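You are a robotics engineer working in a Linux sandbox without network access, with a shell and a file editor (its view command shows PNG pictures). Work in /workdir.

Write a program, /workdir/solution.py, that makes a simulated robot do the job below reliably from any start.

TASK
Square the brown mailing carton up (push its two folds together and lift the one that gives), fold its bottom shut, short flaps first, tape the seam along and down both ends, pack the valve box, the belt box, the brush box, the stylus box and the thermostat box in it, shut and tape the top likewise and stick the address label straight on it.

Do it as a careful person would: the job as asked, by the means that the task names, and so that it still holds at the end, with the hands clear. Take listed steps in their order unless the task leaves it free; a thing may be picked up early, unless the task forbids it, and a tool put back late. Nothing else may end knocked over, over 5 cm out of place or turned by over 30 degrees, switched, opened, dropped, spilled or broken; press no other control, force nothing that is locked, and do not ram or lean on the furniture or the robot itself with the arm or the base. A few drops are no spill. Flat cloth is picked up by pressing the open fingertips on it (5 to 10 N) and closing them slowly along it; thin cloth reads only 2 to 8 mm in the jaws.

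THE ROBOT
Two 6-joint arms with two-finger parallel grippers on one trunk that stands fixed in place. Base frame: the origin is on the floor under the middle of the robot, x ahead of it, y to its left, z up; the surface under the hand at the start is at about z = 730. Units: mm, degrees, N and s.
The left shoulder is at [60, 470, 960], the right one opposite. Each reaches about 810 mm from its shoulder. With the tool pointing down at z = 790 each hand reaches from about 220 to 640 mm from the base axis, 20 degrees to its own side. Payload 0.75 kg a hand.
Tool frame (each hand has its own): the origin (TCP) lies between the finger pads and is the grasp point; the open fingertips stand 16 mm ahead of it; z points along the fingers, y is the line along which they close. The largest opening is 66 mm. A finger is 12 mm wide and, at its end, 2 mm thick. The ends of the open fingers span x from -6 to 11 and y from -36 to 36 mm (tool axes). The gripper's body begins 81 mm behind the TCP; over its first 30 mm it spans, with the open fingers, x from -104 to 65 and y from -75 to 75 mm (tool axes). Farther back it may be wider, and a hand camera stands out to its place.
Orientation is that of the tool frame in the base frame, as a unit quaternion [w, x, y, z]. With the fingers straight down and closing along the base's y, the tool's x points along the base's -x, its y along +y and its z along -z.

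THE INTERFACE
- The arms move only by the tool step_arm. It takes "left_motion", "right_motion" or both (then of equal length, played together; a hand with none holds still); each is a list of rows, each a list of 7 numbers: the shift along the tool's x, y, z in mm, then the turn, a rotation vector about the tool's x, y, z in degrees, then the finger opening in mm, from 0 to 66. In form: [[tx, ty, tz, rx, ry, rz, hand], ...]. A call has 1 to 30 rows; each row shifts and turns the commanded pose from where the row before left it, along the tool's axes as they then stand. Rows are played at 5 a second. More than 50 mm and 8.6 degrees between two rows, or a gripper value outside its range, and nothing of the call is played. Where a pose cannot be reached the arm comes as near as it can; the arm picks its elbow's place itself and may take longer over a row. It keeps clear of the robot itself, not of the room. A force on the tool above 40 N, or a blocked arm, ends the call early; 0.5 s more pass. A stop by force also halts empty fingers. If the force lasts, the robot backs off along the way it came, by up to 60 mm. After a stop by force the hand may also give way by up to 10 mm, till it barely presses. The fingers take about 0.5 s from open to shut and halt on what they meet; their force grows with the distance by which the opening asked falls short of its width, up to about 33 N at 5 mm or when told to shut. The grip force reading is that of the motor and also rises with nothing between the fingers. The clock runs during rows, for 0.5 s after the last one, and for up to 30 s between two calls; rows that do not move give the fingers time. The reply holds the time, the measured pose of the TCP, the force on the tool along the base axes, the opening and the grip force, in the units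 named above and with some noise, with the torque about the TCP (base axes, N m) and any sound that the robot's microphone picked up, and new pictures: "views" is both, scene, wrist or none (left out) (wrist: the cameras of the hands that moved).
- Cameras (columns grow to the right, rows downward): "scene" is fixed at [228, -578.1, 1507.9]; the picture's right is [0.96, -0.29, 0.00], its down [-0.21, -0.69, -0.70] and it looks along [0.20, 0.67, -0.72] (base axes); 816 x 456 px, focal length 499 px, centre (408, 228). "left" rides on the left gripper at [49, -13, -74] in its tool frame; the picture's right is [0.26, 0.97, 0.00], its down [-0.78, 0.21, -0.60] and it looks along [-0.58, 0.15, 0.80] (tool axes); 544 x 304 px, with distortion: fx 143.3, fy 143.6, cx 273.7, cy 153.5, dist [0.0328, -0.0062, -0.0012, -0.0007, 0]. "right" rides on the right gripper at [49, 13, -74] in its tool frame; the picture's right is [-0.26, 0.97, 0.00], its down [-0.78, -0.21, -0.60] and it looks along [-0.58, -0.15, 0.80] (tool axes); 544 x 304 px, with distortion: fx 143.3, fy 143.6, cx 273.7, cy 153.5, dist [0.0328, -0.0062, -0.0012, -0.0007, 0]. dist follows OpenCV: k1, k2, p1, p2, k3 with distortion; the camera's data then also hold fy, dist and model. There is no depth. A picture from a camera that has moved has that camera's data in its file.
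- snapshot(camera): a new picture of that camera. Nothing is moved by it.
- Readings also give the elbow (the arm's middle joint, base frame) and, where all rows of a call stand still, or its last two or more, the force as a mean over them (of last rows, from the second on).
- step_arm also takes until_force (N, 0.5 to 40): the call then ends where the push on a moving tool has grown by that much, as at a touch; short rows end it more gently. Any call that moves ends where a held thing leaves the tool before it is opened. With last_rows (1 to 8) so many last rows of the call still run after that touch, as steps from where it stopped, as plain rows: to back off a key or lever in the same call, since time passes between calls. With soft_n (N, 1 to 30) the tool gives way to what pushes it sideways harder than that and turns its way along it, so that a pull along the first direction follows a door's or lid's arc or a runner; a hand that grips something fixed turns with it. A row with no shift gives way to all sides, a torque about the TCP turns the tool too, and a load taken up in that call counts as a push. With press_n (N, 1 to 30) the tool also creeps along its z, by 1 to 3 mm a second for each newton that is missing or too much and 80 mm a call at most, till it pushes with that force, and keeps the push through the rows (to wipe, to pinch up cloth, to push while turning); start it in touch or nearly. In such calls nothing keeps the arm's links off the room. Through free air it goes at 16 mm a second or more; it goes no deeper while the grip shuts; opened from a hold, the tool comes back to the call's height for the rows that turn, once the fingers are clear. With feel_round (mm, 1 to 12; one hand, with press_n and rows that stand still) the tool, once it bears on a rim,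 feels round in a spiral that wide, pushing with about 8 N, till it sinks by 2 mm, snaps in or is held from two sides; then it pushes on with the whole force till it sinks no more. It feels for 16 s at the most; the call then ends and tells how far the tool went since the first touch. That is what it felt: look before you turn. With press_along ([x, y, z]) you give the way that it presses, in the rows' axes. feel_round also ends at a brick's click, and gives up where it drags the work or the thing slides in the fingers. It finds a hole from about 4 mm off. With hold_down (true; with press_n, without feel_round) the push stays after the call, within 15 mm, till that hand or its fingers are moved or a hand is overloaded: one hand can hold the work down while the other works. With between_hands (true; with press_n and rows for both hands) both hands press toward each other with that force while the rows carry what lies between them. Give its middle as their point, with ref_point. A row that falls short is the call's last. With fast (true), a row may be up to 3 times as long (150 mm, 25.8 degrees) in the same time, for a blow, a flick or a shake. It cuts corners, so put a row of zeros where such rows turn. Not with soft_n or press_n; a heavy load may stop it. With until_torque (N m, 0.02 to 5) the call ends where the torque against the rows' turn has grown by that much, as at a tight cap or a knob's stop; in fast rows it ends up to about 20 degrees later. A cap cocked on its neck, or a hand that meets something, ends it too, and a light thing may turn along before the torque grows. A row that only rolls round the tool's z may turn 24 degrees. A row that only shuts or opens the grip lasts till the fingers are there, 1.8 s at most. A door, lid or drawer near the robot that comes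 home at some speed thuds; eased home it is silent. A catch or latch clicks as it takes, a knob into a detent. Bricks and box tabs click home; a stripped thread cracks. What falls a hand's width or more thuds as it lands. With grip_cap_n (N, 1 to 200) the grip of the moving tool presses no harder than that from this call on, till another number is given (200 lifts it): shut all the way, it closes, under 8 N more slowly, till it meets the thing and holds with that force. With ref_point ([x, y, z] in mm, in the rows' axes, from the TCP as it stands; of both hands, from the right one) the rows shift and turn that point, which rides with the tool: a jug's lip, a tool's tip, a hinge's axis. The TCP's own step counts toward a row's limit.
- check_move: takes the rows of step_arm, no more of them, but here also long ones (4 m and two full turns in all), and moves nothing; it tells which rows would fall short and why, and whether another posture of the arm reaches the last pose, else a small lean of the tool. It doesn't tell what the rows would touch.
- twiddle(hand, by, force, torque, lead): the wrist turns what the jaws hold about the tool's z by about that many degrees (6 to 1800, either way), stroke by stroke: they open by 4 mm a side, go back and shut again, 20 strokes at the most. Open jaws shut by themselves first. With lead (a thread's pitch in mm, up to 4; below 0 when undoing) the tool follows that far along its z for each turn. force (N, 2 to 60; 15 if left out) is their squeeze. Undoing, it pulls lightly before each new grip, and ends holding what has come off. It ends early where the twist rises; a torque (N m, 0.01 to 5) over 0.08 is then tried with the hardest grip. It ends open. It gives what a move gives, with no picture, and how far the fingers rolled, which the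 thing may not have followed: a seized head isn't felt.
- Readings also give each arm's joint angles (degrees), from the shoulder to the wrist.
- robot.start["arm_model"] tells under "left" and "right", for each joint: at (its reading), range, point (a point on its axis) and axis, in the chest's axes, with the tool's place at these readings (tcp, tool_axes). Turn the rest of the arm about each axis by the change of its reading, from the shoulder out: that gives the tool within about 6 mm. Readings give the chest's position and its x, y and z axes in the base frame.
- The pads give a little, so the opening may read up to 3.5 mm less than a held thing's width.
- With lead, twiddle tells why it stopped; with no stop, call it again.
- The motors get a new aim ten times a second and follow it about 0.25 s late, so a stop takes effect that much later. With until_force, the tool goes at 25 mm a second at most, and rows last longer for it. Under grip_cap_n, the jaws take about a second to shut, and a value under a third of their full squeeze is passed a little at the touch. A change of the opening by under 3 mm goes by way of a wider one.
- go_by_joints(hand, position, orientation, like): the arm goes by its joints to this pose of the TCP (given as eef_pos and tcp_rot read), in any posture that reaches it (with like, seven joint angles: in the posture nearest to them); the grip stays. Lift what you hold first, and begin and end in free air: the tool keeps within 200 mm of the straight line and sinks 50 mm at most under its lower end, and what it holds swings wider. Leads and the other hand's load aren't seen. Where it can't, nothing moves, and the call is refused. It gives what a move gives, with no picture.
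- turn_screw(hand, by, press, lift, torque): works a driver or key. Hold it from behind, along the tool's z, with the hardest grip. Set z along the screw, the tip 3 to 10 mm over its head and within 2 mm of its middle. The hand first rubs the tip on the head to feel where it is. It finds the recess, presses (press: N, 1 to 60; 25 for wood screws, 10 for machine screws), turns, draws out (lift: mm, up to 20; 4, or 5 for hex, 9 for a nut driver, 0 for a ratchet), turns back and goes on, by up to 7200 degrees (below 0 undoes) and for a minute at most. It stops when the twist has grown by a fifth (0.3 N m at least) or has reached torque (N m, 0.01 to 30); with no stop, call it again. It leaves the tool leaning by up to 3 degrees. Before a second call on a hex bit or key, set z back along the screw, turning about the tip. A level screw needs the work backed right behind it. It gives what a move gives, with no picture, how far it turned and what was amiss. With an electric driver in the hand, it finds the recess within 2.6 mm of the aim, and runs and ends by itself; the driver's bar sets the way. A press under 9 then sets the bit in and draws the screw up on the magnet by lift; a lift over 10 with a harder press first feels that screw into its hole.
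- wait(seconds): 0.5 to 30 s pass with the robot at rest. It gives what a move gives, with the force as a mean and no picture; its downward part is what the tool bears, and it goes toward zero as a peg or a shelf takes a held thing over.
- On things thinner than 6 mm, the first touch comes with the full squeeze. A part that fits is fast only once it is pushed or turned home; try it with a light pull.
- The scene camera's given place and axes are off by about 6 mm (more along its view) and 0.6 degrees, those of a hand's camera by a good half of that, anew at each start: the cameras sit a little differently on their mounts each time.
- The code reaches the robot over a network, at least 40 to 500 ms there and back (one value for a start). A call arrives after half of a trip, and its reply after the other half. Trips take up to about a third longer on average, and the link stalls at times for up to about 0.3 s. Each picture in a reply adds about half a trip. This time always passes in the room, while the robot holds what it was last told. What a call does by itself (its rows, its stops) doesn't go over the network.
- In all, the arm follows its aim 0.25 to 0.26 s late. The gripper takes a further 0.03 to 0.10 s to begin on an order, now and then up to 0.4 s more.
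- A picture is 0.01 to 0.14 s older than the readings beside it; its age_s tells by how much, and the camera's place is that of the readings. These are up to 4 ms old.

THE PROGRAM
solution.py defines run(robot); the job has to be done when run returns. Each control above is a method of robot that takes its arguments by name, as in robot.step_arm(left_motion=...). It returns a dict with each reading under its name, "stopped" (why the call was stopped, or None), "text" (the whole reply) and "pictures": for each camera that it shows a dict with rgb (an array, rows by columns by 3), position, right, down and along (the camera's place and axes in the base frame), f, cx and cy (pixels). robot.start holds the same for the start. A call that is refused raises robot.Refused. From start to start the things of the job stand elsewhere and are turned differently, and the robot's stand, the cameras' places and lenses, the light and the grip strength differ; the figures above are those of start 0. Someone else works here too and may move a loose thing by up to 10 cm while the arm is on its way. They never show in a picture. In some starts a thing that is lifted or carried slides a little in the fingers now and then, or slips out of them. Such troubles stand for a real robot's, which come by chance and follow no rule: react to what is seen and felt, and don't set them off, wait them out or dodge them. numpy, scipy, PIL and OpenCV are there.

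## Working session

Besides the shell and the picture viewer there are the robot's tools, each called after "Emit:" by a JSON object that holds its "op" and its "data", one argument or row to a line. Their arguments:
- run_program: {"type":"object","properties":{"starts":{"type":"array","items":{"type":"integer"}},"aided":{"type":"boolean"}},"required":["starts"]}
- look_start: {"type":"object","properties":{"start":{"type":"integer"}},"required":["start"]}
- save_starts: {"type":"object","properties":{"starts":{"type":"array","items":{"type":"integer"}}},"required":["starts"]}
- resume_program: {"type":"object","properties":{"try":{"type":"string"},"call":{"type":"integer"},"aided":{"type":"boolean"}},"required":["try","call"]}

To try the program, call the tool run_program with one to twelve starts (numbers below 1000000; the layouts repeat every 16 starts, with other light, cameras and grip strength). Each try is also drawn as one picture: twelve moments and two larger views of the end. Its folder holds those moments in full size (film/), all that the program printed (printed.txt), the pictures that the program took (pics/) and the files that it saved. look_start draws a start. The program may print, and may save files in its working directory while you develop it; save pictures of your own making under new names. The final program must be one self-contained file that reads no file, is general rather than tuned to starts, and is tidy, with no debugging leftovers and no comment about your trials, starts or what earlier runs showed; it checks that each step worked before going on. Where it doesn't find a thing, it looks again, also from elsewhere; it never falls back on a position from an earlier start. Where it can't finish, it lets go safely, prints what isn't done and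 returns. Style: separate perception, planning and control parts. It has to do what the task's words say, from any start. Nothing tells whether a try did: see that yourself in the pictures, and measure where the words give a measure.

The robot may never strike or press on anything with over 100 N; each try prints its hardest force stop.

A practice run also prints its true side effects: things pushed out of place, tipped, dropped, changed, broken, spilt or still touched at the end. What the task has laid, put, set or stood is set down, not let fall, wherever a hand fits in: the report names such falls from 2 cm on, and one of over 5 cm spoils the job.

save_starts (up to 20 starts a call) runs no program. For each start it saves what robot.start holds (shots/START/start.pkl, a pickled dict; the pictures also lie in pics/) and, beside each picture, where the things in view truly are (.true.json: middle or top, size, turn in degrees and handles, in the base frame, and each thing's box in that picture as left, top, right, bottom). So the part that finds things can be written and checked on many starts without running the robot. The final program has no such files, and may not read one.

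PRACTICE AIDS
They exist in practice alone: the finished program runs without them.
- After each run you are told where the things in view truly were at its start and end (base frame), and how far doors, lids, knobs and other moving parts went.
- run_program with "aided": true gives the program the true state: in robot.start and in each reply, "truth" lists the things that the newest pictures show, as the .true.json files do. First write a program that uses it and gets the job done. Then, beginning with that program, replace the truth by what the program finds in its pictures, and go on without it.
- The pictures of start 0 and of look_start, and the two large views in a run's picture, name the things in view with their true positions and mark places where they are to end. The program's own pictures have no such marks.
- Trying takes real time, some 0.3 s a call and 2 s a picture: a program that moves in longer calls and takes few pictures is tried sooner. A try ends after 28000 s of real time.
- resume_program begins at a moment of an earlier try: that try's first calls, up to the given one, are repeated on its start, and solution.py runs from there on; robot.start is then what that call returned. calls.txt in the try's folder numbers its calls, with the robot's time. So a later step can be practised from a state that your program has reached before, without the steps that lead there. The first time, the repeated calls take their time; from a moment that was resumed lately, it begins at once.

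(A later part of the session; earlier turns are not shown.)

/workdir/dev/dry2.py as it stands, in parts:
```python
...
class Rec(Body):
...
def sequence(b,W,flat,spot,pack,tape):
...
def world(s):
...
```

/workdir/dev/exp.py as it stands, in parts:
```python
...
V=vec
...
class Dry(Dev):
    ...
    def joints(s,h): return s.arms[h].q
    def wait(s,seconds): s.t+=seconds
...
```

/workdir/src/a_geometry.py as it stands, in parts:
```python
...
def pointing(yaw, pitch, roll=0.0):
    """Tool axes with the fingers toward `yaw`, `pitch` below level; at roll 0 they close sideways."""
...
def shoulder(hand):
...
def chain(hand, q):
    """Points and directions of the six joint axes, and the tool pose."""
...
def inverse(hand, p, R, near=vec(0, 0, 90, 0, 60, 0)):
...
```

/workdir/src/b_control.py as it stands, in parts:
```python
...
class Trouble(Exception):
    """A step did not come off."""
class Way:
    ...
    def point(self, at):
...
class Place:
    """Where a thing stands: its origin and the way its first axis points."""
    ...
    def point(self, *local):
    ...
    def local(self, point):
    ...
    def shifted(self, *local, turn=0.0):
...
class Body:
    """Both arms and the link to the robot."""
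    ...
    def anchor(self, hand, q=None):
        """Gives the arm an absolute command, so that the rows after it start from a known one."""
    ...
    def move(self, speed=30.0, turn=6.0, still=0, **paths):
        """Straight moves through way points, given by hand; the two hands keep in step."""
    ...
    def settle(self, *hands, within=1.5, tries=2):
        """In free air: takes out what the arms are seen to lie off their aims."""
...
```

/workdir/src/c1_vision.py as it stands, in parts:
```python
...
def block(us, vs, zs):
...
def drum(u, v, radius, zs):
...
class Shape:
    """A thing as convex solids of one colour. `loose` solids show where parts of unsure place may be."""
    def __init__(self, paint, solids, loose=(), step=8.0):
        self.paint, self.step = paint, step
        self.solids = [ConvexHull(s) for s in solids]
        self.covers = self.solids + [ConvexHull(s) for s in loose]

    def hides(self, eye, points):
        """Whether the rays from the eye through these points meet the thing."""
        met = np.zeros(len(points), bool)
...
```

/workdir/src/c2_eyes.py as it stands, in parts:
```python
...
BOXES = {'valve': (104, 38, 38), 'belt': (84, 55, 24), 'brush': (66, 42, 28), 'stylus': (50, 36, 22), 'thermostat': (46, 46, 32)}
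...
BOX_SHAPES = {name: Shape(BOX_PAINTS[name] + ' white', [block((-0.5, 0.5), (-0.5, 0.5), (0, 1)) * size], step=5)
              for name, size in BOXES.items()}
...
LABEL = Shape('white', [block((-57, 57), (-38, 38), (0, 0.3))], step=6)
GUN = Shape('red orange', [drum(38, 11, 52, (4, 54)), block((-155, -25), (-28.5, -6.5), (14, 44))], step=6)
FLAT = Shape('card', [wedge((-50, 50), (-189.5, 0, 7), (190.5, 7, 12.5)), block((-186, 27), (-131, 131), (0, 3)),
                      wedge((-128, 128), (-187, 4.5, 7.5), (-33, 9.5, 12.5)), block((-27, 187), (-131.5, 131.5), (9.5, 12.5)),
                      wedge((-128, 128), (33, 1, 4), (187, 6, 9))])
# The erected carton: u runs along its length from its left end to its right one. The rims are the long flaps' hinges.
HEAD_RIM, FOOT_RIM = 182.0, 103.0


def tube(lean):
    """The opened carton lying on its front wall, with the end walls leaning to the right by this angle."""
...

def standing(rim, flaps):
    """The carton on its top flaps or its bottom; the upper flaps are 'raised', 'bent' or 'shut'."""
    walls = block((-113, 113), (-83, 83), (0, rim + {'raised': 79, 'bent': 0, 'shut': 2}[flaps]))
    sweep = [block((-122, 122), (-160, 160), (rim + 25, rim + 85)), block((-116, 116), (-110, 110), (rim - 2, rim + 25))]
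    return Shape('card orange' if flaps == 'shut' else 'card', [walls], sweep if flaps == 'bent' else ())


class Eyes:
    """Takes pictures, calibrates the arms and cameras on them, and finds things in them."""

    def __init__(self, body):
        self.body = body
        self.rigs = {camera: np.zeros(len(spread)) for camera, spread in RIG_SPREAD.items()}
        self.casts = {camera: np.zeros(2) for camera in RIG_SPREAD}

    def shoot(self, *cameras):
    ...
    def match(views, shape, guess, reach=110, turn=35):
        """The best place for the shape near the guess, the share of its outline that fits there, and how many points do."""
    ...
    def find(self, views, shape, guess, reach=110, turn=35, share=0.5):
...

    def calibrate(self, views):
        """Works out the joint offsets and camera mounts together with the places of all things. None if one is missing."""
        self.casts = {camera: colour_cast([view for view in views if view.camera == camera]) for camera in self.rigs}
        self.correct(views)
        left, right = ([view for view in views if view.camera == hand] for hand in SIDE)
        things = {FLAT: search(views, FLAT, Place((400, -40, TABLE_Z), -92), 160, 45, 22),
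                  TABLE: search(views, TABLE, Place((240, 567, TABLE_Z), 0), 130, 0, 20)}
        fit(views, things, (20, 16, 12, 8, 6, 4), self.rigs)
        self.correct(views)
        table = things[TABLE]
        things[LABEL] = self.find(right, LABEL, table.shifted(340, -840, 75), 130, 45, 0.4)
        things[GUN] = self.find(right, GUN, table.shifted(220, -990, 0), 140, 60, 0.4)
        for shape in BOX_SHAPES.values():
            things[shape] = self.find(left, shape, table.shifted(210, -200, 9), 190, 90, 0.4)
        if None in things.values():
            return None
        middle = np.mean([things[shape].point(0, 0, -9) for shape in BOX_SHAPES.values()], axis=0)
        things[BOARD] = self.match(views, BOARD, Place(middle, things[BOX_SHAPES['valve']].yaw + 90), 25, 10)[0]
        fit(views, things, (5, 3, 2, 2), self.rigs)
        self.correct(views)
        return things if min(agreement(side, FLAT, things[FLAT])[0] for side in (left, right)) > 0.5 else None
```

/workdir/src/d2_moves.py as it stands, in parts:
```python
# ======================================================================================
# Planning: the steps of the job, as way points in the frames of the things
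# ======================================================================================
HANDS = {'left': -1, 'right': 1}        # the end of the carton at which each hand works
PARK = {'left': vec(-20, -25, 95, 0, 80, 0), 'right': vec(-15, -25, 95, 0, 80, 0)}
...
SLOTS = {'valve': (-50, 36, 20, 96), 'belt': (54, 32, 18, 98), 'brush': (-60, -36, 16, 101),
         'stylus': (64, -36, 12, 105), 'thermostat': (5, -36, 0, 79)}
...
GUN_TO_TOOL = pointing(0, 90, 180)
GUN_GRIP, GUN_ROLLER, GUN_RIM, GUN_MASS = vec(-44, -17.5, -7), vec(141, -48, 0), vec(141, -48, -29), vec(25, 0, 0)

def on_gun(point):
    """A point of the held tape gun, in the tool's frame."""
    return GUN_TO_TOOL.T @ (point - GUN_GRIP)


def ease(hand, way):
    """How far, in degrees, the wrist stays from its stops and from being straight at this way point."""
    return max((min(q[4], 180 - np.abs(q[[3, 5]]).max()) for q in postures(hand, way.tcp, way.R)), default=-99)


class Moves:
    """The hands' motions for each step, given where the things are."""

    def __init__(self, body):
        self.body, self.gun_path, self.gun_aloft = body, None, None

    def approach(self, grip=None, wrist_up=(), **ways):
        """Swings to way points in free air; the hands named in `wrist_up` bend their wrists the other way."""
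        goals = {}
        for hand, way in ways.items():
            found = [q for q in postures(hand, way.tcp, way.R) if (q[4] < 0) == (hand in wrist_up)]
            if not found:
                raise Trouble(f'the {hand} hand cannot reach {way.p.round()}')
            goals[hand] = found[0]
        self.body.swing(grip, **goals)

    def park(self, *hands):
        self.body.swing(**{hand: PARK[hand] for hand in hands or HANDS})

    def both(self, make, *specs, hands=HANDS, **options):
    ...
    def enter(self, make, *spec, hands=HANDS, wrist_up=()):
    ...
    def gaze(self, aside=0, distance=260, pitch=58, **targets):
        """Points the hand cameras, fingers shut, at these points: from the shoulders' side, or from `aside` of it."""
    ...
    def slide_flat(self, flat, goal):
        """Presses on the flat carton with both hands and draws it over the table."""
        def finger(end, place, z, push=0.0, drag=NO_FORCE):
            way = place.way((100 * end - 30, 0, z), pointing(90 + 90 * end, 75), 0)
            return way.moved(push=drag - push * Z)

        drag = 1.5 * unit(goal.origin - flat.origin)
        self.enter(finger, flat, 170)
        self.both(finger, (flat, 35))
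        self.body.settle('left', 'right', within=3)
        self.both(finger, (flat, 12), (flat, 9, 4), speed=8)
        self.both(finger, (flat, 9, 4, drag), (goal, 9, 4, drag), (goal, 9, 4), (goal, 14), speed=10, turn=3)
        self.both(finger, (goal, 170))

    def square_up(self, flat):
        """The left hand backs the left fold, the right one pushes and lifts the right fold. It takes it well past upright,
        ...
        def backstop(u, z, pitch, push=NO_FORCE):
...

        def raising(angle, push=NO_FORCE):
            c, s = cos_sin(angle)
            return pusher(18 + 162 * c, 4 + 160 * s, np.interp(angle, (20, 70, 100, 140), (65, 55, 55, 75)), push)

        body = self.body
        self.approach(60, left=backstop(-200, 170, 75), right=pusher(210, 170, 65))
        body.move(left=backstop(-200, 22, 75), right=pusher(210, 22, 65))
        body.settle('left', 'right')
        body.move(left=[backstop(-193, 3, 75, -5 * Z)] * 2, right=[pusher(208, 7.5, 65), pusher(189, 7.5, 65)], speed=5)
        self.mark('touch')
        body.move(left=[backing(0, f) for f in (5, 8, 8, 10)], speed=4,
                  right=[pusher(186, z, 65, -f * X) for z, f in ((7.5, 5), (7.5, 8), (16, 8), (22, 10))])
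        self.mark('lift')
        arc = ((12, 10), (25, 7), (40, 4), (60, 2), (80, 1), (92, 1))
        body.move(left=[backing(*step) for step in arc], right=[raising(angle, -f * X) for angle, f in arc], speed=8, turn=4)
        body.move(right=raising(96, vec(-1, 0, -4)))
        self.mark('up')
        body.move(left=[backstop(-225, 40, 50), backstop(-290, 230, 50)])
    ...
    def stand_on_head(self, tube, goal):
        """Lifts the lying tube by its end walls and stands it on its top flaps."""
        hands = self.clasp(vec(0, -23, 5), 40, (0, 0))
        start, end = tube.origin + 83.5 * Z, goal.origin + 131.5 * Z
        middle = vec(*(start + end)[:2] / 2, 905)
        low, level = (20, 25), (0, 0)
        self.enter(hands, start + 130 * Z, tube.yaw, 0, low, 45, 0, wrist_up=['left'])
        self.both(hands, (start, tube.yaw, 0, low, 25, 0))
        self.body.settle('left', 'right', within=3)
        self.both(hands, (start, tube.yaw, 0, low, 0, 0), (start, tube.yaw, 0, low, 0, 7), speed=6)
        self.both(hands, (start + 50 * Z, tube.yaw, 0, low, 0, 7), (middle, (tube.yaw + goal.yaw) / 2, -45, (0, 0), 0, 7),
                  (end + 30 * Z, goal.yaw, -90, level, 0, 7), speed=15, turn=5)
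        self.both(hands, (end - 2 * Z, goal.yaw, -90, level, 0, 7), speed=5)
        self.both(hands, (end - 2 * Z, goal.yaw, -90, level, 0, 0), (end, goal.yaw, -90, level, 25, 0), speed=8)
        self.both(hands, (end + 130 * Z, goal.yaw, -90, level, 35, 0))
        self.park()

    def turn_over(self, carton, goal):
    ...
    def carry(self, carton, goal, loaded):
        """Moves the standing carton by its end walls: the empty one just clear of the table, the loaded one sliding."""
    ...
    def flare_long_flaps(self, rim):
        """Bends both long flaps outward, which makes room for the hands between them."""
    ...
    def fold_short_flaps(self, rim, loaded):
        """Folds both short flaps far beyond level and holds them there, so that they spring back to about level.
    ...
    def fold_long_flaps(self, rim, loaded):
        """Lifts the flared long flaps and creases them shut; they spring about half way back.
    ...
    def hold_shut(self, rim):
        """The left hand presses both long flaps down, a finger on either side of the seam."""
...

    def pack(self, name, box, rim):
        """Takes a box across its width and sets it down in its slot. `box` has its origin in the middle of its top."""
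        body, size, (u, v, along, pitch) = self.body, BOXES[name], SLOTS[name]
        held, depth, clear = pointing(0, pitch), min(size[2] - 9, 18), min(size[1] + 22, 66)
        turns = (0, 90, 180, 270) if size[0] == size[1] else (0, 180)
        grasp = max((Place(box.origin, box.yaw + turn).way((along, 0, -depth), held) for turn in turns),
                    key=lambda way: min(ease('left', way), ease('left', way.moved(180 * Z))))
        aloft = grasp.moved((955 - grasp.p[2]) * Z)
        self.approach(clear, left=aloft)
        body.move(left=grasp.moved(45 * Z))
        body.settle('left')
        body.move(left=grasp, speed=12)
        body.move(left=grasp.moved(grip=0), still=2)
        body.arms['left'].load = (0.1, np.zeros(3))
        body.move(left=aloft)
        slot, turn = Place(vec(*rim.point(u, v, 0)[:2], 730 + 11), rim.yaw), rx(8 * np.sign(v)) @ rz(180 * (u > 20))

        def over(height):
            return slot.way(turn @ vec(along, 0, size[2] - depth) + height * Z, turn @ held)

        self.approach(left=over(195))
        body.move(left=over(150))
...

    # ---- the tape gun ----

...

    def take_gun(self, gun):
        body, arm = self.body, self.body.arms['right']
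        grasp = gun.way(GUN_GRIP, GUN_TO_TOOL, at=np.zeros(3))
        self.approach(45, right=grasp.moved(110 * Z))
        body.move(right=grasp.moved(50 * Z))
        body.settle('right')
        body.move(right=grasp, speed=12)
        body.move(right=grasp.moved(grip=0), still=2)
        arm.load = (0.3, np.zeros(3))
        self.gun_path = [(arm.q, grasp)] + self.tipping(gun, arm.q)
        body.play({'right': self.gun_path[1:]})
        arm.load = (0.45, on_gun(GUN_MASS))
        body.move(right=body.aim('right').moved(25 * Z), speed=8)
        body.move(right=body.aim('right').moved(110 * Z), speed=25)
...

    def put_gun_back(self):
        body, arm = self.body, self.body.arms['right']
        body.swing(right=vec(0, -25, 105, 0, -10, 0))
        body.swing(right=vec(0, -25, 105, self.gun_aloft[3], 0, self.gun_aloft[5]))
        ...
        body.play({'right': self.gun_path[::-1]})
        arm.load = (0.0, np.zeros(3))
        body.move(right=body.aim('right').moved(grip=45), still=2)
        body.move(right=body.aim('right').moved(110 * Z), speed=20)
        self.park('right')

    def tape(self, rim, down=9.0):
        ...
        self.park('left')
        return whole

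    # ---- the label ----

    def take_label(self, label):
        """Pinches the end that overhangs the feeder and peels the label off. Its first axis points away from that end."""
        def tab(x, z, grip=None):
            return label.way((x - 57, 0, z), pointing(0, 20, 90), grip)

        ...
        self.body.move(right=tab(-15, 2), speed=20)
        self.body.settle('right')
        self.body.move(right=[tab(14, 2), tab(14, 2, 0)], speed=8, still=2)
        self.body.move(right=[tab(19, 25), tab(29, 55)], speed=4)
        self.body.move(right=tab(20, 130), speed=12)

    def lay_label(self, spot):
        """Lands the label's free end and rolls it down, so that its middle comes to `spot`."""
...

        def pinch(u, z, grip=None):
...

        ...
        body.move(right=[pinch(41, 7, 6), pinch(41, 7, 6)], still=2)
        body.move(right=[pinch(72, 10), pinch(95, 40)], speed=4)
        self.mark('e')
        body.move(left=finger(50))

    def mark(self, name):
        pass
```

View /workdir/viz/m.png

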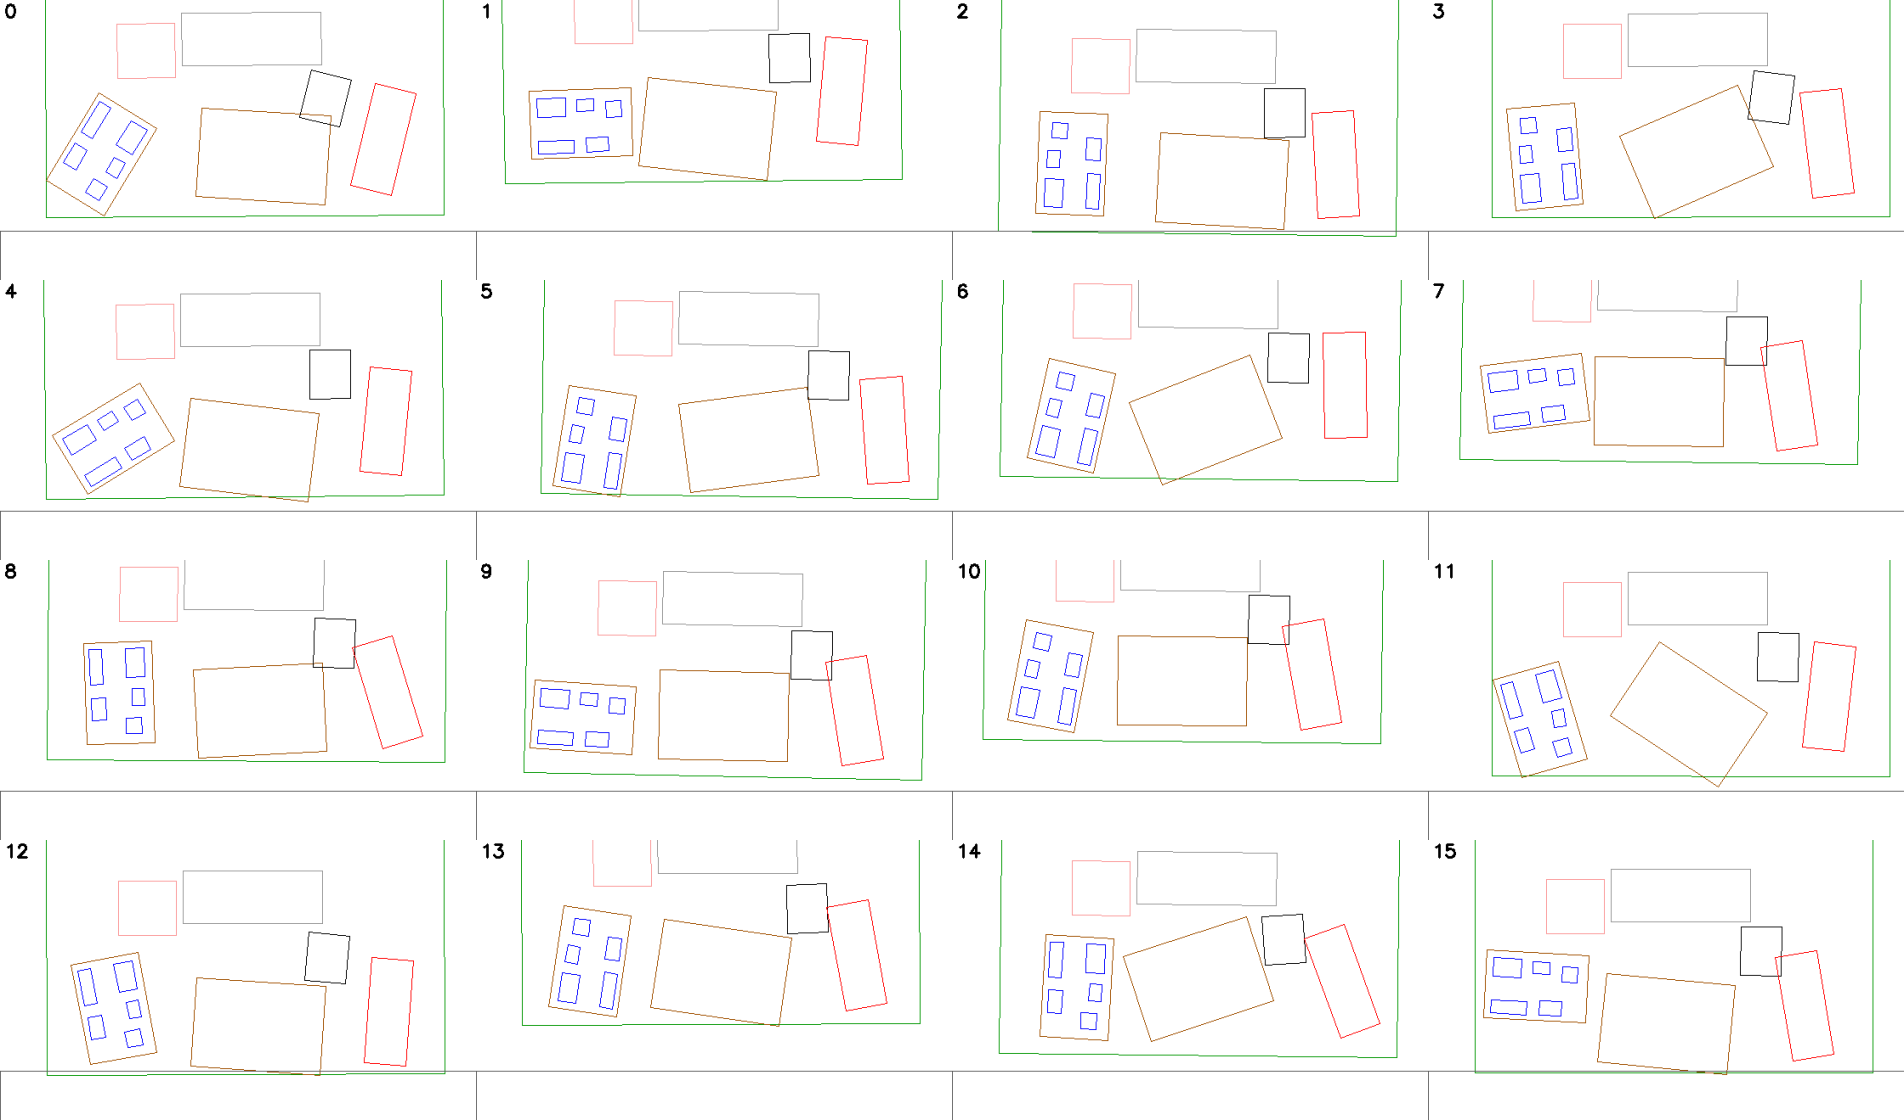

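```bash
cd /workdir/dev && cat > t_wr.py <<'E'
from dry2 import *
W=world(0); b=Rec(); spot=Place(V(390,-70,730),-90); pack=Place(V(370,60,730),-75); tape=Place(V(385,-30,730),-57)
sequence(b,W,spot,spot,pack,tape)
best={}
for tag,where,swing,rec,c in b.log:
    for h,(P,Q,mv) in rec.items():
        if not mv or where.startswith(('gaze','take_','put_')): continue
        for q in Q[-1:] if swing else Q:
            w=chain(h,q)[0][3]; d=np.linalg.norm(w-shoulder(h)); k=(tag,where.split(':')[0],h)
            e=best.setdefault(k,[0,None,999,None])
            if d>e[0]: e[:2]=d,w
            if d<e[2]: e[2:]=d,w
for k,(d,w,d2,w2) in best.items():
    p=spot if k[0]=='square' else tape if k[0][:4] in('tape',) else pack
    print(*k,round(d),p.local(w).round(),'|',round(d2),p.local(w2).round())
E
python3 t_wr.py
```

```text
square square_up left 456 [-262.    0.  377.] | 364 [-396.    0.  283.]
square square_up right 560 [-44.   0. 314.] | 343 [307.   0. 215.]
stand stand_on_head left 451 [-356.  -22.  630.] | 230 [-360.    5.  232.]
stand stand_on_head right 460 [329.   5. 152.] | 338 [ 377. -104.  258.]
flaps182 flare_long_flaps left 511 [-129.  100.  465.] | 470 [-129.   58.  423.]
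flaps182 flare_long_flaps right 558 [ 99. -58. 470.] | 465 [  99. -140.  364.]
flaps182 fold_short_flaps left 419 [-131.   -0.  367.] | 357 [-243.    0.  419.]
flaps182 fold_short_flaps right 513 [131. -43. 363.] | 477 [243. -39. 415.]
flaps182 fold_long_flaps left 531 [-149.  175.  427.] | 415 [-149.   33.  346.]
flaps182 fold_long_flaps right 502 [127. -62. 369.] | 406 [ 127. -199.  355.]
carry182 carry left 451 [-356.  -22.  630.] | 233 [-352.    0.  267.]
carry182 carry right 558 [360.  79. 431.] | 451 [ 536. -255.  630.]
tape182 hold_shut left 503 [-154.   28.  469.] | 466 [-154.   28.  375.]
tape182 tape right 557 [-257. -193.  309.] | 330 [ 191. -193.  312.]
tape182 tape left 528 [-143.  166.  445.] | 451 [-429.  126.  630.]
back182 turn_over left 451 [-356.  -22.  630.] | 238 [-250. -120.  220.]
back182 turn_over right 537 [405.  93. 310.] | 436 [375.  -4. 230.]
flaps103 flare_long_flaps left 484 [-129.  136.  305.] | 443 [-129.   58.  344.]
flaps103 flare_long_flaps right 529 [ 99. -58. 391.] | 449 [  99. -140.  285.]
pack pack left 556 [  6.   1. 427.] | 253 [-393.   46.  235.]
flaps103 fold_short_flaps left 401 [-128.    0.  279.] | 322 [-243.    0.  340.]
flaps103 fold_short_flaps right 499 [131. -43. 284.] | 453 [243. -39. 336.]
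flaps103 fold_long_flaps left 507 [-149.  175.  348.] | 304 [-268.   28.  229.]
flaps103 fold_long_flaps right 476 [147. -58. 273.] | 374 [ 147. -199.  276.]
carry103 carry left 451 [-356.  -22.  630.] | 225 [-361.    0.  224.]
carry103 carry right 535 [360.  79. 357.] | 451 [ 536. -255.  630.]
tape103 hold_shut left 471 [-154.   28.  390.] | 448 [-154.   28.  296.]
tape103 tape right 551 [-257. -193.  230.] | 319 [ 191. -193.  233.]
tape103 tape left 502 [-143.  166.  366.] | 448 [-154.   28.  296.]
back103 carry left 451 [-356.  -22.  630.] | 230 [-351.    0.  234.]
back103 carry right 535 [370.  82. 347.] | 451 [ 536. -255.  630.]
label lay_label right 462 [210. -41. 316.] | 422 [286. -41. 246.]
label lay_label left 366 [-159.  -41.  330.] | 355 [-159.  -41.  274.]
label sequence left 451 [-356.  -22.  630.] | 451 [-356.  -22.  630.]
label sequence right 451 [ 536. -255.  630.] | 451 [ 536. -255.  630.]
```

```bash
cd /workdir && cat > src/d1_layout.py <<'E'
# ======================================================================================
# Planning, part 1: where on the table the carton is worked on
# ======================================================================================

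def ring(us, vs, z):
    """Points about 25 mm apart round a level rectangle."""
    along, across = (np.linspace(*ends, 2 + int(ends[1] - ends[0]) // 25) for ends in (us, vs))
    return np.vstack([block(along, vs, [z]), block(us, across, [z])])


class Station:
    """What a part of the job asks of the carton's place, in the carton's frame: the points that carton and hands
    sweep, those that need the table under them, and the places that the wrists must reach."""

    def __init__(self, swept, resting, wrists):
        self.swept, self.resting, self.wrists = np.vstack(swept), resting, wrists


SQUARING = Station([ring((-215, 190), (-131, 131), 0), ring((-302, -190), (-31, 31), 18), ring((-345, -190), (-75, 75), 55),
                    ring((190, 225), (-31, 31), 5), ring((190, 309), (-50, 50), 58), ring((190, 327), (-75, 75), 90)],
                   block((-190, 190), (-85, 85), [0]), [('right', (-30, 0, 310))])
PACKING = Station([ring((-150, 140), (-90, 90), 0), ring((-200, 113), (-90, 90), 30), ring((113, 285), (-109, -43), 40),
                   ring((113, 333), (-112, 57), 65), ring((-293, 250), (-50, 50), 72)],
                  block((-100, 100), (-80, 80), [0]), [('right', (99, -58, 440)), ('left', (6, 0, 400))])
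TAPING = Station([ring((-125, 125), (-90, 90), 0), ring((-165, 165), (-40, 40), 65), ring((-240, 238), (-50, 50), 80)],
                 np.vstack([block((-113, 113), [0], [0]), block((-60, 60), (-80, 80), [0])]),
                 [('right', (-257, -193, 309)), ('left', (-143, 166, 410))])


class Room:
    """The table and what stands on it."""

    def __init__(self, things):
        self.things = things

    def blocks(self):
        things = self.things
        return [(Place(TABLE_Z * Z, 0), (-400, -700, -100), (175, 700, 103)),       # the robot's stand
                (things[TABLE], (425, -820, -50), (700, -200, 300)),                # the cluttered back of the table
                (things[LABEL], (-36, -60, -120), (86, 60, 3)), (things[LABEL], (-57, -38, -20), (0, 38, 3)),
                (things[GUN], (-14, -62, -50), (153, 63, 56)), (things[GUN], (-157, -29, -50), (0, -6, 44)),
                (things[BOARD], (-100, -150, -50), (100, 150, 9)),
                *((things[shape], vec(*BOXES[name]) * (-0.5, -0.5, -1), vec(*BOXES[name]) * (0.5, 0.5, 1))
                  for name, shape in BOX_SHAPES.items() if shape in things)]

    def strain(self, station, origins, yaw):
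        """For an array of origins: by how much the station lacks room, table and reach there."""
        def spread(points):
            return origins[:, None] + np.asarray(points, float) @ rz(yaw).T

        swept, lacks = spread(station.swept), []
        for place, low, high in self.blocks():
            beyond = np.maximum(low - place.local(swept), place.local(swept) - high)
            lacks.append(20 - (np.linalg.norm(np.maximum(beyond, 0), axis=2) + np.minimum(beyond.max(2), 0)).min(1))
        lacks.append(-self.things[TABLE].local(spread(station.resting))[..., 0].min(1))
        lacks += [0.6 * (np.linalg.norm(spread([wrist])[:, 0] - shoulder(hand), axis=1) - 545) for hand, wrist in station.wrists]
        return np.linalg.norm(np.maximum(lacks, 0), axis=0)

    def choose(self, station, x, y, yaw):
        """The place near the wished one that suits the station best."""
        wish = best = Place((x, y, TABLE_Z), yaw)
        for step in (24, 8, 3):
            span = np.arange(-3, 4) * step
            origins, options = best.origin + block(span, span, [0]), []
            for turned in best.yaw + span / 6:
                cost = (self.strain(station, origins, turned) ** 2 + (np.linalg.norm(origins - wish.origin, axis=1) / 10) ** 2
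                        + ((turned - yaw) / 1.5) ** 2)
                options.append((cost.min(), Place(origins[cost.argmin()], turned)))
            best = min(options, key=lambda option: option[0])[1]
        return best

    def suits(self, station, place, slack=8):
        return self.strain(station, place.origin[None], place.yaw)[0] < slack
E
cd dev && cat > t_room.py <<'E'
from dry2 import *
import time
f=lambda p:f'({p.origin[0]:.0f},{p.origin[1]:.0f},{p.yaw:.0f})'
for s in range(16):
    W=world(s); r=Room(W); t0=time.time(); o=[]
    P=[r.choose(SQUARING,380,-80,-90),r.choose(PACKING,360,55,-76),r.choose(TAPING,385,-30,-57)]
    st=lambda S,p:r.strain(S,p.origin[None],p.yaw)[0].round()
    print(s,'edge',W[TABLE].origin[0].round(),'flat',f(W[FLAT]),st(SQUARING,W[FLAT]),*[f'{f(p)} {st(S,p)}' for S,p in zip((SQUARING,PACKING,TAPING),P)],'%.1f'%(time.time()-t0))
E
python3 t_room.py
```

```text
0 edge 209.0 flat (389,-75,-94) 25.0 (359,-74,-92) 0.0 (341,57,-78) 0.0 (409,29,-44) 1.0 0.5
1 edge 308.0 flat (470,19,-96) 88.0 (401,-82,-90) 6.0 (389,63,-89) 9.0 (414,-40,-56) 1.0 0.5
2 edge 169.0 flat (316,-95,-93) 28.0 (321,-101,-90) 20.0 (317,31,-81) 1.0 (380,10,-50) 14.0 0.5
3 edge 209.0 flat (403,-89,-67) 47.0 (356,-104,-93) 0.0 (339,39,-77) 1.0 (379,-28,-54) 0.0 0.5
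4 edge 204.0 flat (348,-33,-97) 32.0 (364,-130,-92) 6.0 (312,15,-85) 5.0 (403,15,-47) 1.0 0.5
5 edge 221.0 flat (379,-103,-82) 17.0 (369,-93,-90) 1.0 (331,34,-76) 2.0 (385,-38,-56) 0.0 0.5
6 edge 271.0 flat (437,-47,-69) 54.0 (377,-90,-90) 0.0 (357,47,-82) 3.0 (385,-38,-56) 0.0 0.5
7 edge 322.0 flat (491,20,-91) 95.0 (407,-91,-87) 6.0 (389,58,-91) 10.0 (409,-46,-58) 3.0 0.5
8 edge 261.0 flat (406,-66,-87) 25.0 (369,-85,-91) 0.0 (357,52,-78) 0.0 (377,-33,-55) 0.0 0.5
9 edge 224.0 flat (390,-29,-91) 43.0 (345,-96,-96) 1.0 (339,44,-76) 1.0 (385,-6,-51) 2.0 0.5
10 edge 320.0 flat (493,23,-91) 90.0 (401,-83,-90) 6.0 (392,63,-90) 9.0 (412,-43,-57) 2.0 0.5
11 edge 214.0 flat (395,-67,-123) 45.0 (367,-82,-91) 0.0 (360,55,-76) 0.0 (385,-38,-56) 0.0 0.5
12 edge 157.0 flat (301,-61,-94) 40.0 (337,-53,-97) 19.0 (312,61,-83) 1.0 (380,23,-49) 20.0 0.5
13 edge 303.0 flat (459,-22,-98) 57.0 (393,-80,-90) 0.0 (384,63,-89) 6.0 (406,-33,-55) 1.0 0.5
14 edge 221.0 flat (441,-25,-72) 63.0 (351,-91,-93) 0.0 (325,28,-78) 2.0 (393,10,-48) 1.0 0.5
15 edge 163.0 flat (309,-2,-96) 40.0 (324,-19,-90) 14.0 (323,50,-81) 0.0 (382,10,-50) 12.0 0.5
```

```bash
cd /workdir && python3 - <<'E'
import re
p='src/d1_layout.py'; s=open(p).read()
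s=s.replace('''class Room:
    """The table and what stands on it."""

    def __init__(self, things):
        self.things = things
''','''def distance(points, place, low, high):
    """How far points lie outside a block; negative inside it."""
    beyond = np.maximum(low - place.local(points), place.local(points) - high)
    return np.linalg.norm(np.maximum(beyond, 0), axis=-1) + np.minimum(beyond.max(-1), 0)


GRIPPER = np.vstack([block((-6, 11), (-35, 0, 35), [16]), block((-15, 15), (-75, 0, 75), (-111, -81)),
                     block((-104, -60), (-21, 21), (-128, -92)), block([65], (-25, 25), (-111, -66)),
                     block((-28, 28), (-28, 28), (-140, -190, -235))])


class Room:
    """The table and what stands on it: `things` maps shapes to places, `carton` is the block that the carton fills."""

    def __init__(self, things):
        self.things, self.carton = things, None
        self.carried = {hand: np.zeros((0, 3)) for hand in SIDE}
''')
s=s.replace('''        swept, lacks = spread(station.swept), []
        for place, low, high in self.blocks():
            beyond = np.maximum(low - place.local(swept), place.local(swept) - high)
            lacks.append(20 - (np.linalg.norm(np.maximum(beyond, 0), axis=2) + np.minimum(beyond.max(2), 0)).min(1))
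''','''        swept = spread(station.swept)
        lacks = [20 - distance(swept, *solid).min(1) for solid in self.blocks()]
''')
s=s[:s.index('    def suits')]+'''    def suits(self, station, place, best):
        """Whether the place is about as good as the best one."""
        here, there = (self.strain(station, p.origin[None], p.yaw)[0] for p in (place, best))
        return here < there + 9

    def leeway(self, moving, **joints):
        """How near the moving arms come to anything, the other arm included, in this posture."""
        clouds = {}
        for hand, q in joints.items():
            points, _, tcp, R = chain(hand, q)
            forearm = np.linspace(points[2], points[3], 5) - 30 * Z
            clouds[hand] = np.vstack([tcp + np.vstack([GRIPPER, self.carried[hand]]) @ R.T, forearm])
        points = np.vstack([clouds[hand] for hand in moving])
        return min(points[:, 2].min() - TABLE_Z, np.linalg.norm(clouds['left'][:, None] - clouds['right'], axis=2).min() - 15,
                   *(distance(points, *solid).min() for solid in self.blocks() + [self.carton] if solid))

    def route(self, starts, goals):
        """The legs of a swing that keeps clear: straight if that will do, else with the arms raised on the way."""
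        def posture(a, b, share):
            return {**starts, **{hand: a[hand] + share * (b[hand] - a[hand]) for hand in goals}}

        def raised(joints, by):
            return {hand: np.maximum(joints[hand] - vec(0, by, 0, 0, 0, 0), JOINT_LOW + 20 * vec(0, 1, 0, 0, 0, 0)) for hand in goals}

        need, options = min(45, *(self.leeway(goals, **posture(starts, goals, share)) for share in (0, 1))) - 4, []
        for first, last in (0, 0), (12, 0), (0, 12), (15, 15), (30, 10), (10, 30), (30, 30), (45, 45):
            legs = [raised(starts, first)] * (first > 0) + [raised(goals, last)] * (last > 0) + [goals]
            options.append((min(self.leeway(goals, **posture(a, b, share)) for a, b in zip([starts] + legs, legs)
                                for share in np.linspace(0, 1, 3 + int(max(np.abs(b[h] - a[h]).max() for h in goals) / 8))), legs))
            if options[-1][0] >= need:
                break
        return max(options, key=lambda option: option[0])[1]
'''
open(p,'w').write(s)

p='src/d2_moves.py'; s=open(p).read()
s=s.replace('# Planning: the steps','# Planning, part 2: the steps')
s=s.replace('''    def __init__(self, body):
        self.body, self.gun_path, self.gun_aloft = body, None, None
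''','''    def __init__(self, body, room):
        self.body, self.room, self.gun_path, self.gun_aloft = body, room, None, None

    def travel(self, grip=None, **goals):
        for leg in self.room.route({hand: arm.q for hand, arm in self.body.arms.items()}, goals):
            self.body.swing(grip, **leg)

    def carrying(self, hand, mass=0.0, centre=np.zeros(3), points=np.zeros((0, 3))):
        self.body.arms[hand].load, self.room.carried[hand] = (mass, centre), points
''')
s=s.replace("        self.body.swing(grip, **goals)\n\n    def park","        self.travel(grip, **goals)\n\n    def park")
s=s.replace("self.body.swing(**{hand: PARK[hand] for hand in hands or HANDS})","self.travel(**{hand: PARK[hand] for hand in hands or HANDS})")
s=s.replace("        self.park()\n","")
open(p,'w').write(s)
E
grep -n "park\|swing" src/d2_moves.py
```

```text
35:            self.body.swing(grip, **leg)
50:    def park(self, *hands):
320:        body.swing(right=vec(0, -25, 105, arm.q[3], 0, arm.q[5]))
321:        body.swing(right=vec(0, -25, 105, 0, -10, 0))
325:        body.swing(right=vec(0, -25, 105, 0, -10, 0))
326:        body.swing(right=vec(0, -25, 105, self.gun_aloft[3], 0, self.gun_aloft[5]))
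327:        body.swing(right=self.gun_aloft)
335:        self.park('right')
363:        body.swing(right=inverse('right', ready.tcp, ready.R, body.arms['right'].q))
396:        self.park('left')
```

```bash
cd /workdir && python3 - <<'E'
p='src/d2_moves.py'; s=open(p).read()
def rep(a,b,n=1):
    global s
    assert s.count(a)>=1,a
    s=s.replace(a,b)
rep('''GUN_GRIP, GUN_ROLLER, GUN_RIM, GUN_MASS = vec(-44, -17.5, -7), vec(141, -48, 0), vec(141, -48, -29), vec(25, 0, 0)''',
'''GUN_GRIP, GUN_ROLLER, GUN_RIM, GUN_MASS = vec(-44, -17.5, 22), vec(141, -48, 29), vec(141, -48, 0), vec(25, 0, 29)
GUN_BULK = np.vstack([drum(38, 11, 52, (4, 54))[::3], block((-157, 153), (-60, -6), (4, 54))])''')
rep("return GUN_TO_TOOL.T @ (point - GUN_GRIP)","return (point - GUN_GRIP) @ GUN_TO_TOOL")
rep('''    def __init__(self, body, room):
        self.body, self.room, self.gun_path, self.gun_aloft = body, room, None, None
''','''    def __init__(self, body, room):
        self.body, self.room, self.gun_path, self.gun_aloft = body, room, None, None
        self.watch = lambda: None       # called just before a first touch, for a last look
''')
rep('''        self.both(finger, (flat, 35))
        self.body.settle('left', 'right', within=3)
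''','''        self.both(finger, (flat, 35))
        self.body.settle('left', 'right', within=3)
        self.watch()
''')
rep('''        body.settle('left', 'right')
        body.move(left=[backstop(-193''','''        body.settle('left', 'right')
        self.watch()
        body.move(left=[backstop(-193''')
rep("(65, 55, 55, 75)","(65, 55, 55, 68)")
a=s.index('    def pack(self'); b=s.index('    # ---- the tape gun')
s=s[:a]+'''    def hover(self, name, box, size, height):
        """Brings the open left hand above a box, to take it across its width. `size` is the box's as it lies."""
        along, pitch = SLOTS[name][2:]
        turns = (0, 90, 180, 270) if size[0] == size[1] else (0, 180)
        grasp = max((box.shifted(0, 0, 0, turn=turn).way((along, 0, pinch_height(size)), pointing(0, pitch)) for turn in turns),
                    key=lambda way: min(ease('left', way), ease('left', way.moved(180 * Z))))
        self.approach(min(size[1] + 22, 66), left=grasp.moved(height * Z))
        return grasp

    def pick(self, grasp):
        """Takes what lies at the way point, and tells the jaws' width after lifting it."""
        body = self.body
        body.move(left=grasp.moved(45 * Z))
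        body.settle('left')
        self.watch()
        body.move(left=grasp, speed=12)
        body.move(left=grasp.moved(grip=0), still=2)
        self.carrying('left', 0.1, points=block((-75, 75), (-30, 30), [45]))
        body.move(left=grasp.moved((955 - grasp.p[2]) * Z))
        return body.width('left')

    def stow(self, name, size, carton):
        """Sets the held box down in its slot."""
        body, (u, v, along, pitch) = self.body, SLOTS[name]
        slot, turn = carton.shifted(u, v, 11), rx(8 * np.sign(v)) @ rz(180 * (u > 20))

        def over(height):
            return slot.way(turn @ vec(along, 0, pinch_height(size)) + height * Z, turn @ pointing(0, pitch))

        self.approach(left=over(195))
        body.move(left=over(150))
        body.settle('left')
        body.move(left=over(30), speed=20)
        self.mark(name)
        body.move(left=over(0), speed=8)
        self.carrying('left')
        body.move(left=over(0).moved(grip=min(size[1] + 10, 66)), still=2)
        body.move(left=over(190), speed=25)

'''+s[b:]
rep('''def ease(hand''','''def pinch_height(size):
    return size[2] - min(size[2] - 9, 18)


def ease(hand''')
rep('''    def take_gun(self, gun):
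        body, arm = self.body, self.body.arms['right']
        grasp = gun.way(GUN_GRIP, GUN_TO_TOOL, at=np.zeros(3))
        self.approach(45, right=grasp.moved(110 * Z))
        body.move(right=grasp.moved(50 * Z))
        body.settle('right')
''','''    def gun_grasp(self, gun):
        """The grasp on the handle, and the gun's place once held: turned a little where the wrist's roll would run out."""
        for twist in sorted(range(-12, 13), key=abs):
            held = gun.shifted(*GUN_GRIP, turn=twist).shifted(*-GUN_GRIP)
            grasp = held.way(GUN_GRIP, GUN_TO_TOOL, at=np.zeros(3))
            q = inverse('right', grasp.tcp, grasp.R)
            if q is not None and q[4] > 0 and abs(q[5] - self.body.arms['right'].offset[5]) < 172:
                return grasp, held
        raise Trouble('the tape gun is out of reach')

    def take_gun(self, gun):
        body, arm = self.body, self.body.arms['right']
        grasp, gun = self.gun_grasp(gun)
        self.approach(45, right=grasp.moved(110 * Z))
        body.move(right=grasp.moved(50 * Z))
        body.settle('right')
        self.watch()
''')
rep("        arm.load = (0.3, np.zeros(3))\n","        self.carrying('right', 0.3)\n")
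rep("        arm.load = (0.45, on_gun(GUN_MASS))\n","        self.carrying('right', 0.45, on_gun(GUN_MASS), on_gun(GUN_BULK))\n")
rep("        arm.load = (0.0, np.zeros(3))\n","        self.carrying('right')\n")
rep('''    def put_gun_back(self):
        body, arm = self.body, self.body.arms['right']
        body.swing(right=vec(0, -25, 105, 0, -10, 0))''','''    def put_gun_back(self):
        body = self.body
        self.travel(right=vec(0, -25, 105, 0, -10, 0))''')
rep('''        body.move(right=body.aim('right').moved(110 * Z), speed=20)
        self.park('right')
''','''        body.move(right=body.aim('right').moved(110 * Z), speed=20)
''')
rep("body.swing(right=inverse('right', ready.tcp","self.travel(right=inverse('right', ready.tcp")
rep('''        self.park('left')
        return whole
''','''        return whole

    def face_ends(self, rim):
        """Points the hand cameras at the end walls."""
        self.enter(lambda end: rim.way((195 * end, 0, 30), pointing(90 + 90 * end, 55), 0)) if False else None
        self.approach(0, **{hand: rim.way((195 * end, 0, 30), pointing(90 + 90 * end, 55)) for hand, end in HANDS.items()})
        self.body.wait(0.5)
''')
rep("        self.enter(lambda end: rim.way((195 * end, 0, 30), pointing(90 + 90 * end, 55), 0)) if False else None\n","")
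rep('''        self.body.settle('right')
        self.body.move(right=[tab(14, 2)''','''        self.body.settle('right')
        self.watch()
        self.body.move(right=[tab(14, 2)''')
rep('''        self.body.move(right=tab(20, 130), speed=12)
''','''        self.body.move(right=tab(20, 130), speed=12)
        self.carrying('right', points=block((-40, 40), (-100, 100), (20, 110)))
''')
rep('''        body.move(right=[pinch(72, 10), pinch(95, 40)], speed=4)
        self.mark('e')
        body.move(left=finger(50))
''','''        body.move(right=[pinch(72, 10), pinch(95, 40)], speed=4)
        self.carrying('right')
        self.mark('e')
        body.move(left=finger(50), right=pinch(110, 80))

    def rub_label(self, label):
        """Both hands stroke the label from its middle outward, lane by lane; their pulls on the carton cancel."""
        def finger(end, u, v, z, push=0.0):
            return label.way((end * u, v, z), pointing(90 + 90 * end, 47), 0, -push * Z)

        self.enter(finger, 60, 0, 70)
        self.both(finger, (26, 0, 20))
        self.body.settle('left', 'right')
        for v in 0, -26, 26:
            self.both(finger, (26, v, 12), (26, v, 2, 5), (50, v, 2, 5), (50, v, 12), speed=8)
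        self.both(finger, (70, 0, 80))
''')
open(p,'w').write(s)
E
cat > src/e_job.py <<'E'
# ======================================================================================
# The job: each step looks, acts and checks; one that fails is begun again from a new look
# ======================================================================================

# Joint angles (left, right) from which the hand cameras see the whole table, spread so that they show the joints' offsets.
SURVEY = [((-9, 11, 129, 89, -40, -38), (53, -3, 123, 52, 31, 21)), ((-7, 15, 105, -28, 72, -33), (61, 16, 99, -17, 64, -82)),
          ((-69, 8, 108, 20, 47, -105), (40, 38, 59, 9, 109, 12)), ((-65, 2, 128, 62, 40, 90), (45, -1, 111, -11, 95, 73)),
          ((-58, 18, 99, 16, 106, 66), (19, 2, 135, -84, -27, 46)), ((-40, 29, 77, -17, 68, 136), (3, 12, 107, 20, 68, 58)),
          ((-25, 0, 100, 0, 80, 0), (5, 0, 100, 0, 80, 0))]
VIEWPOINTS = [(0, 260, 58), (20, 300, 68), (-15, 320, 50)]      # aside, distance, pitch


class Displaced(Trouble):
    """A thing is no longer where it was seen."""


class Job:
    def __init__(self, robot):
        self.body = Body(robot)
        self.eyes = Eyes(self.body)
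        self.room = Room({})
        self.moves = Moves(self.body, self.room)
        self.carton = self.packing = self.taping = None

    # ---- looking ----

    def survey(self):
        body, views = self.body, []
        for hand in SIDE:
            body.anchor(hand)
        for shift in np.zeros(6), vec(6, -6, 0, 0, 8, 15):
            for left, right in SURVEY:
                body.swing(0, left=left + shift, right=right + shift)
                body.wait(0.5)
                views += self.eyes.shoot('left', 'right')
            body.swing(**PARK)
            views += self.eyes.shoot('scene')
            things = self.eyes.calibrate(views)
            if things:
                break
        else:
            raise Trouble('not all things of the job are to be seen')
        for hand in SIDE:
            body.arms[hand].offset = self.eyes.rigs[hand][:6].copy()
            body.anchor(hand)
        self.room.things, self.carton = things, things[FLAT]

    def see_carton(self, shapes, guess=None):
        """Finds the carton, which has one of these shapes, from ever new viewpoints; gives the shape's index."""
        guess = guess or self.carton
        height = shapes[0].high[2]
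        self.room.carton = (guess, shapes[0].low, shapes[0].high)
        for k, viewpoint in enumerate(VIEWPOINTS):
            self.moves.gaze(*viewpoint, **{hand: guess.point(100 * end, 0, 0.55 * height) for hand, end in HANDS.items()})
            index, place = self.eyes.tell(self.eyes.shoot('left', 'right', 'scene'), shapes, guess, 60 + 50 * k, 20 + 12 * k)
            if place:
                self.carton, self.room.carton = place, (place, shapes[index].low, shapes[index].high)
                return index
        raise Trouble('the carton is not to be seen as it should be')

    def see(self, hand, shape, reach=120, turn=45):
        """Finds a thing anew with one hand's camera."""
        guess = self.room.things[shape]
        for viewpoint in VIEWPOINTS:
            self.moves.gaze(*viewpoint, **{hand: guess.origin})
            place = self.eyes.find(self.eyes.shoot(hand), shape, guess, reach, turn)
            if place:
                self.room.things[shape] = place
                return place
        raise Trouble('it is not to be seen')

    def watch(self, shape, place, *cameras):
        """Has the next move look once more, just before it touches, whether the thing is still in its place."""
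        def look():
            self.moves.watch = lambda: None
            if self.eyes.moved(self.eyes.shoot(*cameras), shape, place):
                raise Displaced('it has been moved')
        self.moves.watch = look

    def rim(self, height):
        return self.carton.shifted(0, 0, height)

    # ---- the steps ----

    def square(self):
        self.see_carton([FLAT])
        spot = self.room.choose(SQUARING, 380, -80, -90)
        for _ in range(3):
            if self.room.suits(SQUARING, self.carton, spot):
                break
            self.watch(FLAT, self.carton, 'left', 'right')
            self.moves.slide_flat(self.carton, spot)
            self.see_carton([FLAT], spot)
        self.watch(FLAT, self.carton, 'left', 'right')
        self.room.carton = (self.carton, vec(-250, -131, 0), vec(190, 131, 12))
        self.moves.square_up(self.carton)
        self.lean = LEANS[self.see_carton([tube(lean) for lean in LEANS], self.carton.shifted(-95, 0, 0))]

    def stand(self):
        self.packing = self.room.choose(PACKING, 360, 55, -76)
        self.moves.stand_on_head(self.carton, self.packing)
        self.see_carton([standing(HEAD_RIM, 'raised')], self.packing)

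    def flare(self, rim):
        self.moves.flare_long_flaps(self.rim(rim))
        self.see_carton([standing(rim, 'bent')])

    def fold(self, rim):
        self.moves.fold_short_flaps(self.rim(rim), rim == FOOT_RIM)
        self.see_carton([standing(rim, 'bent')])
        self.moves.fold_long_flaps(self.rim(rim), rim == FOOT_RIM)
        self.see_carton([standing(rim, 'folded')])

    def bring(self, goal, rim, flaps):
        for _ in range(3):
            self.moves.carry(self.carton, goal, rim == FOOT_RIM)
            self.see_carton([standing(rim, flaps)], goal)
            if self.carton.gap(goal) < 25:
                return

    def tape(self, rim):
        self.taping = self.room.choose(TAPING, 385, -30, -57)
        self.bring(self.taping, rim, 'folded')
        self.moves.hold_shut(self.rim(rim))
        self.room.carton = (self.carton, vec(-113, -83, 0), vec(113, 83, rim + 5))
        gun = self.see('right', GUN)
        self.watch(GUN, gun, 'right')
        self.moves.take_gun(gun)
        whole = self.moves.tape(self.rim(rim))
        print('tape whole', whole)
        self.moves.park('left')
        self.moves.put_gun_back()
        self.see_carton([standing(rim, 'shut')])
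        self.moves.face_ends(self.rim(rim))
        self.eyes.shoot('left', 'right')

    def turn_over(self):
        self.moves.turn_over(self.carton, self.packing)
        self.see_carton([standing(FOOT_RIM, 'raised')], self.packing)

    def pack(self, name):
        shape, size = BOX_SHAPES[name], BOXES[name]
        box = self.see('left', shape)
        grasp = self.moves.hover(name, box, size, 150)
        self.watch(shape, box, 'left')
        width = self.moves.pick(grasp)
        if not -4.5 < width - size[1] < 2:
            raise Trouble('the box is not in the fingers')
        del self.room.things[shape]
        self.moves.stow(name, size, self.carton)

    def label(self):
        self.bring(self.packing, FOOT_RIM, 'shut')
        label = self.see('right', LABEL)
        self.moves.take_label(label)
        spot = self.carton.shifted(0, -41, FOOT_RIM + 1.5)
        self.moves.lay_label(spot)
        self.see_carton([standing(FOOT_RIM, 'shut')])
        self.moves.rub_label(self.carton.shifted(0, -41, FOOT_RIM + 1.5))
        self.see_carton([standing(FOOT_RIM, 'shut')])

    def steps(self):
        return [('find the things', self.survey), ('square the carton up', self.square), ('stand it on its top flaps', self.stand),
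                ('spread the long bottom flaps', lambda: self.flare(HEAD_RIM)), ('fold the bottom shut', lambda: self.fold(HEAD_RIM)),
                ('tape the bottom', lambda: self.tape(HEAD_RIM)), ('turn the carton over', self.turn_over),
                ('spread the long top flaps', lambda: self.flare(FOOT_RIM)),
                *((f'pack the {name} box', lambda name=name: self.pack(name)) for name in BOXES),
                ('look', lambda: self.see_carton([standing(FOOT_RIM, 'bent')])),
                ('fold the top shut', lambda: self.fold(FOOT_RIM)), ('tape the top', lambda: self.tape(FOOT_RIM)),
                ('stick the label on', self.label), ('clear the hands', self.moves.park)]
E
python3 - <<'E'
p='/workdir/src/c1_vision.py'; s=open(p).read()
s=s.replace('''        self.covers = self.solids + [ConvexHull(s) for s in loose]
''','''        self.covers = self.solids + [ConvexHull(s) for s in loose]
        corners = np.vstack([*solids, *loose])
        self.low, self.high = corners.min(0), corners.max(0)
''')
open(p,'w').write(s)
p='/workdir/src/c2_eyes.py'; s=open(p).read()
a=s.index('def standing'); b=s.index('class Eyes')
s=s[:a]+'''def standing(rim, flaps):
    """The carton on its top flaps or its bottom; the upper flaps are 'raised', 'bent' any way, 'folded' in or 'shut'."""
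    walls = block((-113, 113), (-83, 83), (0, rim + {'raised': 79, 'shut': 2}.get(flaps, 0)))
    sweep = {'bent': [block((-122, 122), (-160, 160), (rim + 25, rim + 85)), block((-116, 116), (-110, 110), (rim - 2, rim + 25))],
             'folded': [block((-116, 116), (-86, 86), (rim - 2, rim + 65))]}
    return Shape('card orange', [walls], sweep.get(flaps, ()))


'''+s[b:]
s=s.replace("HEAD_RIM, FOOT_RIM = 182.0, 103.0\n","HEAD_RIM, FOOT_RIM = 182.0, 103.0\nLEANS = (0, -8, 8, 16, 26)\n")
s=s.replace('''    def calibrate(self''','''    def tell(self, views, shapes, guess, reach, turn):
        """Which of these shapes the pictures show near the guess, and where; no place if none fits."""
        results = [self.match(views, shape, guess, reach, turn) for shape in shapes]
        index = int(np.argmax([fitting for _, fitting, _ in results]))
        place, fitting, count = results[index]
        return index, place if fitting >= 0.5 and count >= 40 else None

    def moved(self, views, shape, place):
        """Whether the pictures show that the thing is not in this place."""
        seen, fitting, count = self.match(views, shape, place, 12, 6)
        return fitting < 0.3 or seen.gap(place, shape.high[0]) > 12

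    def calibrate(self''')
open(p,'w').write(s)
E
```

```text
(no output)
```

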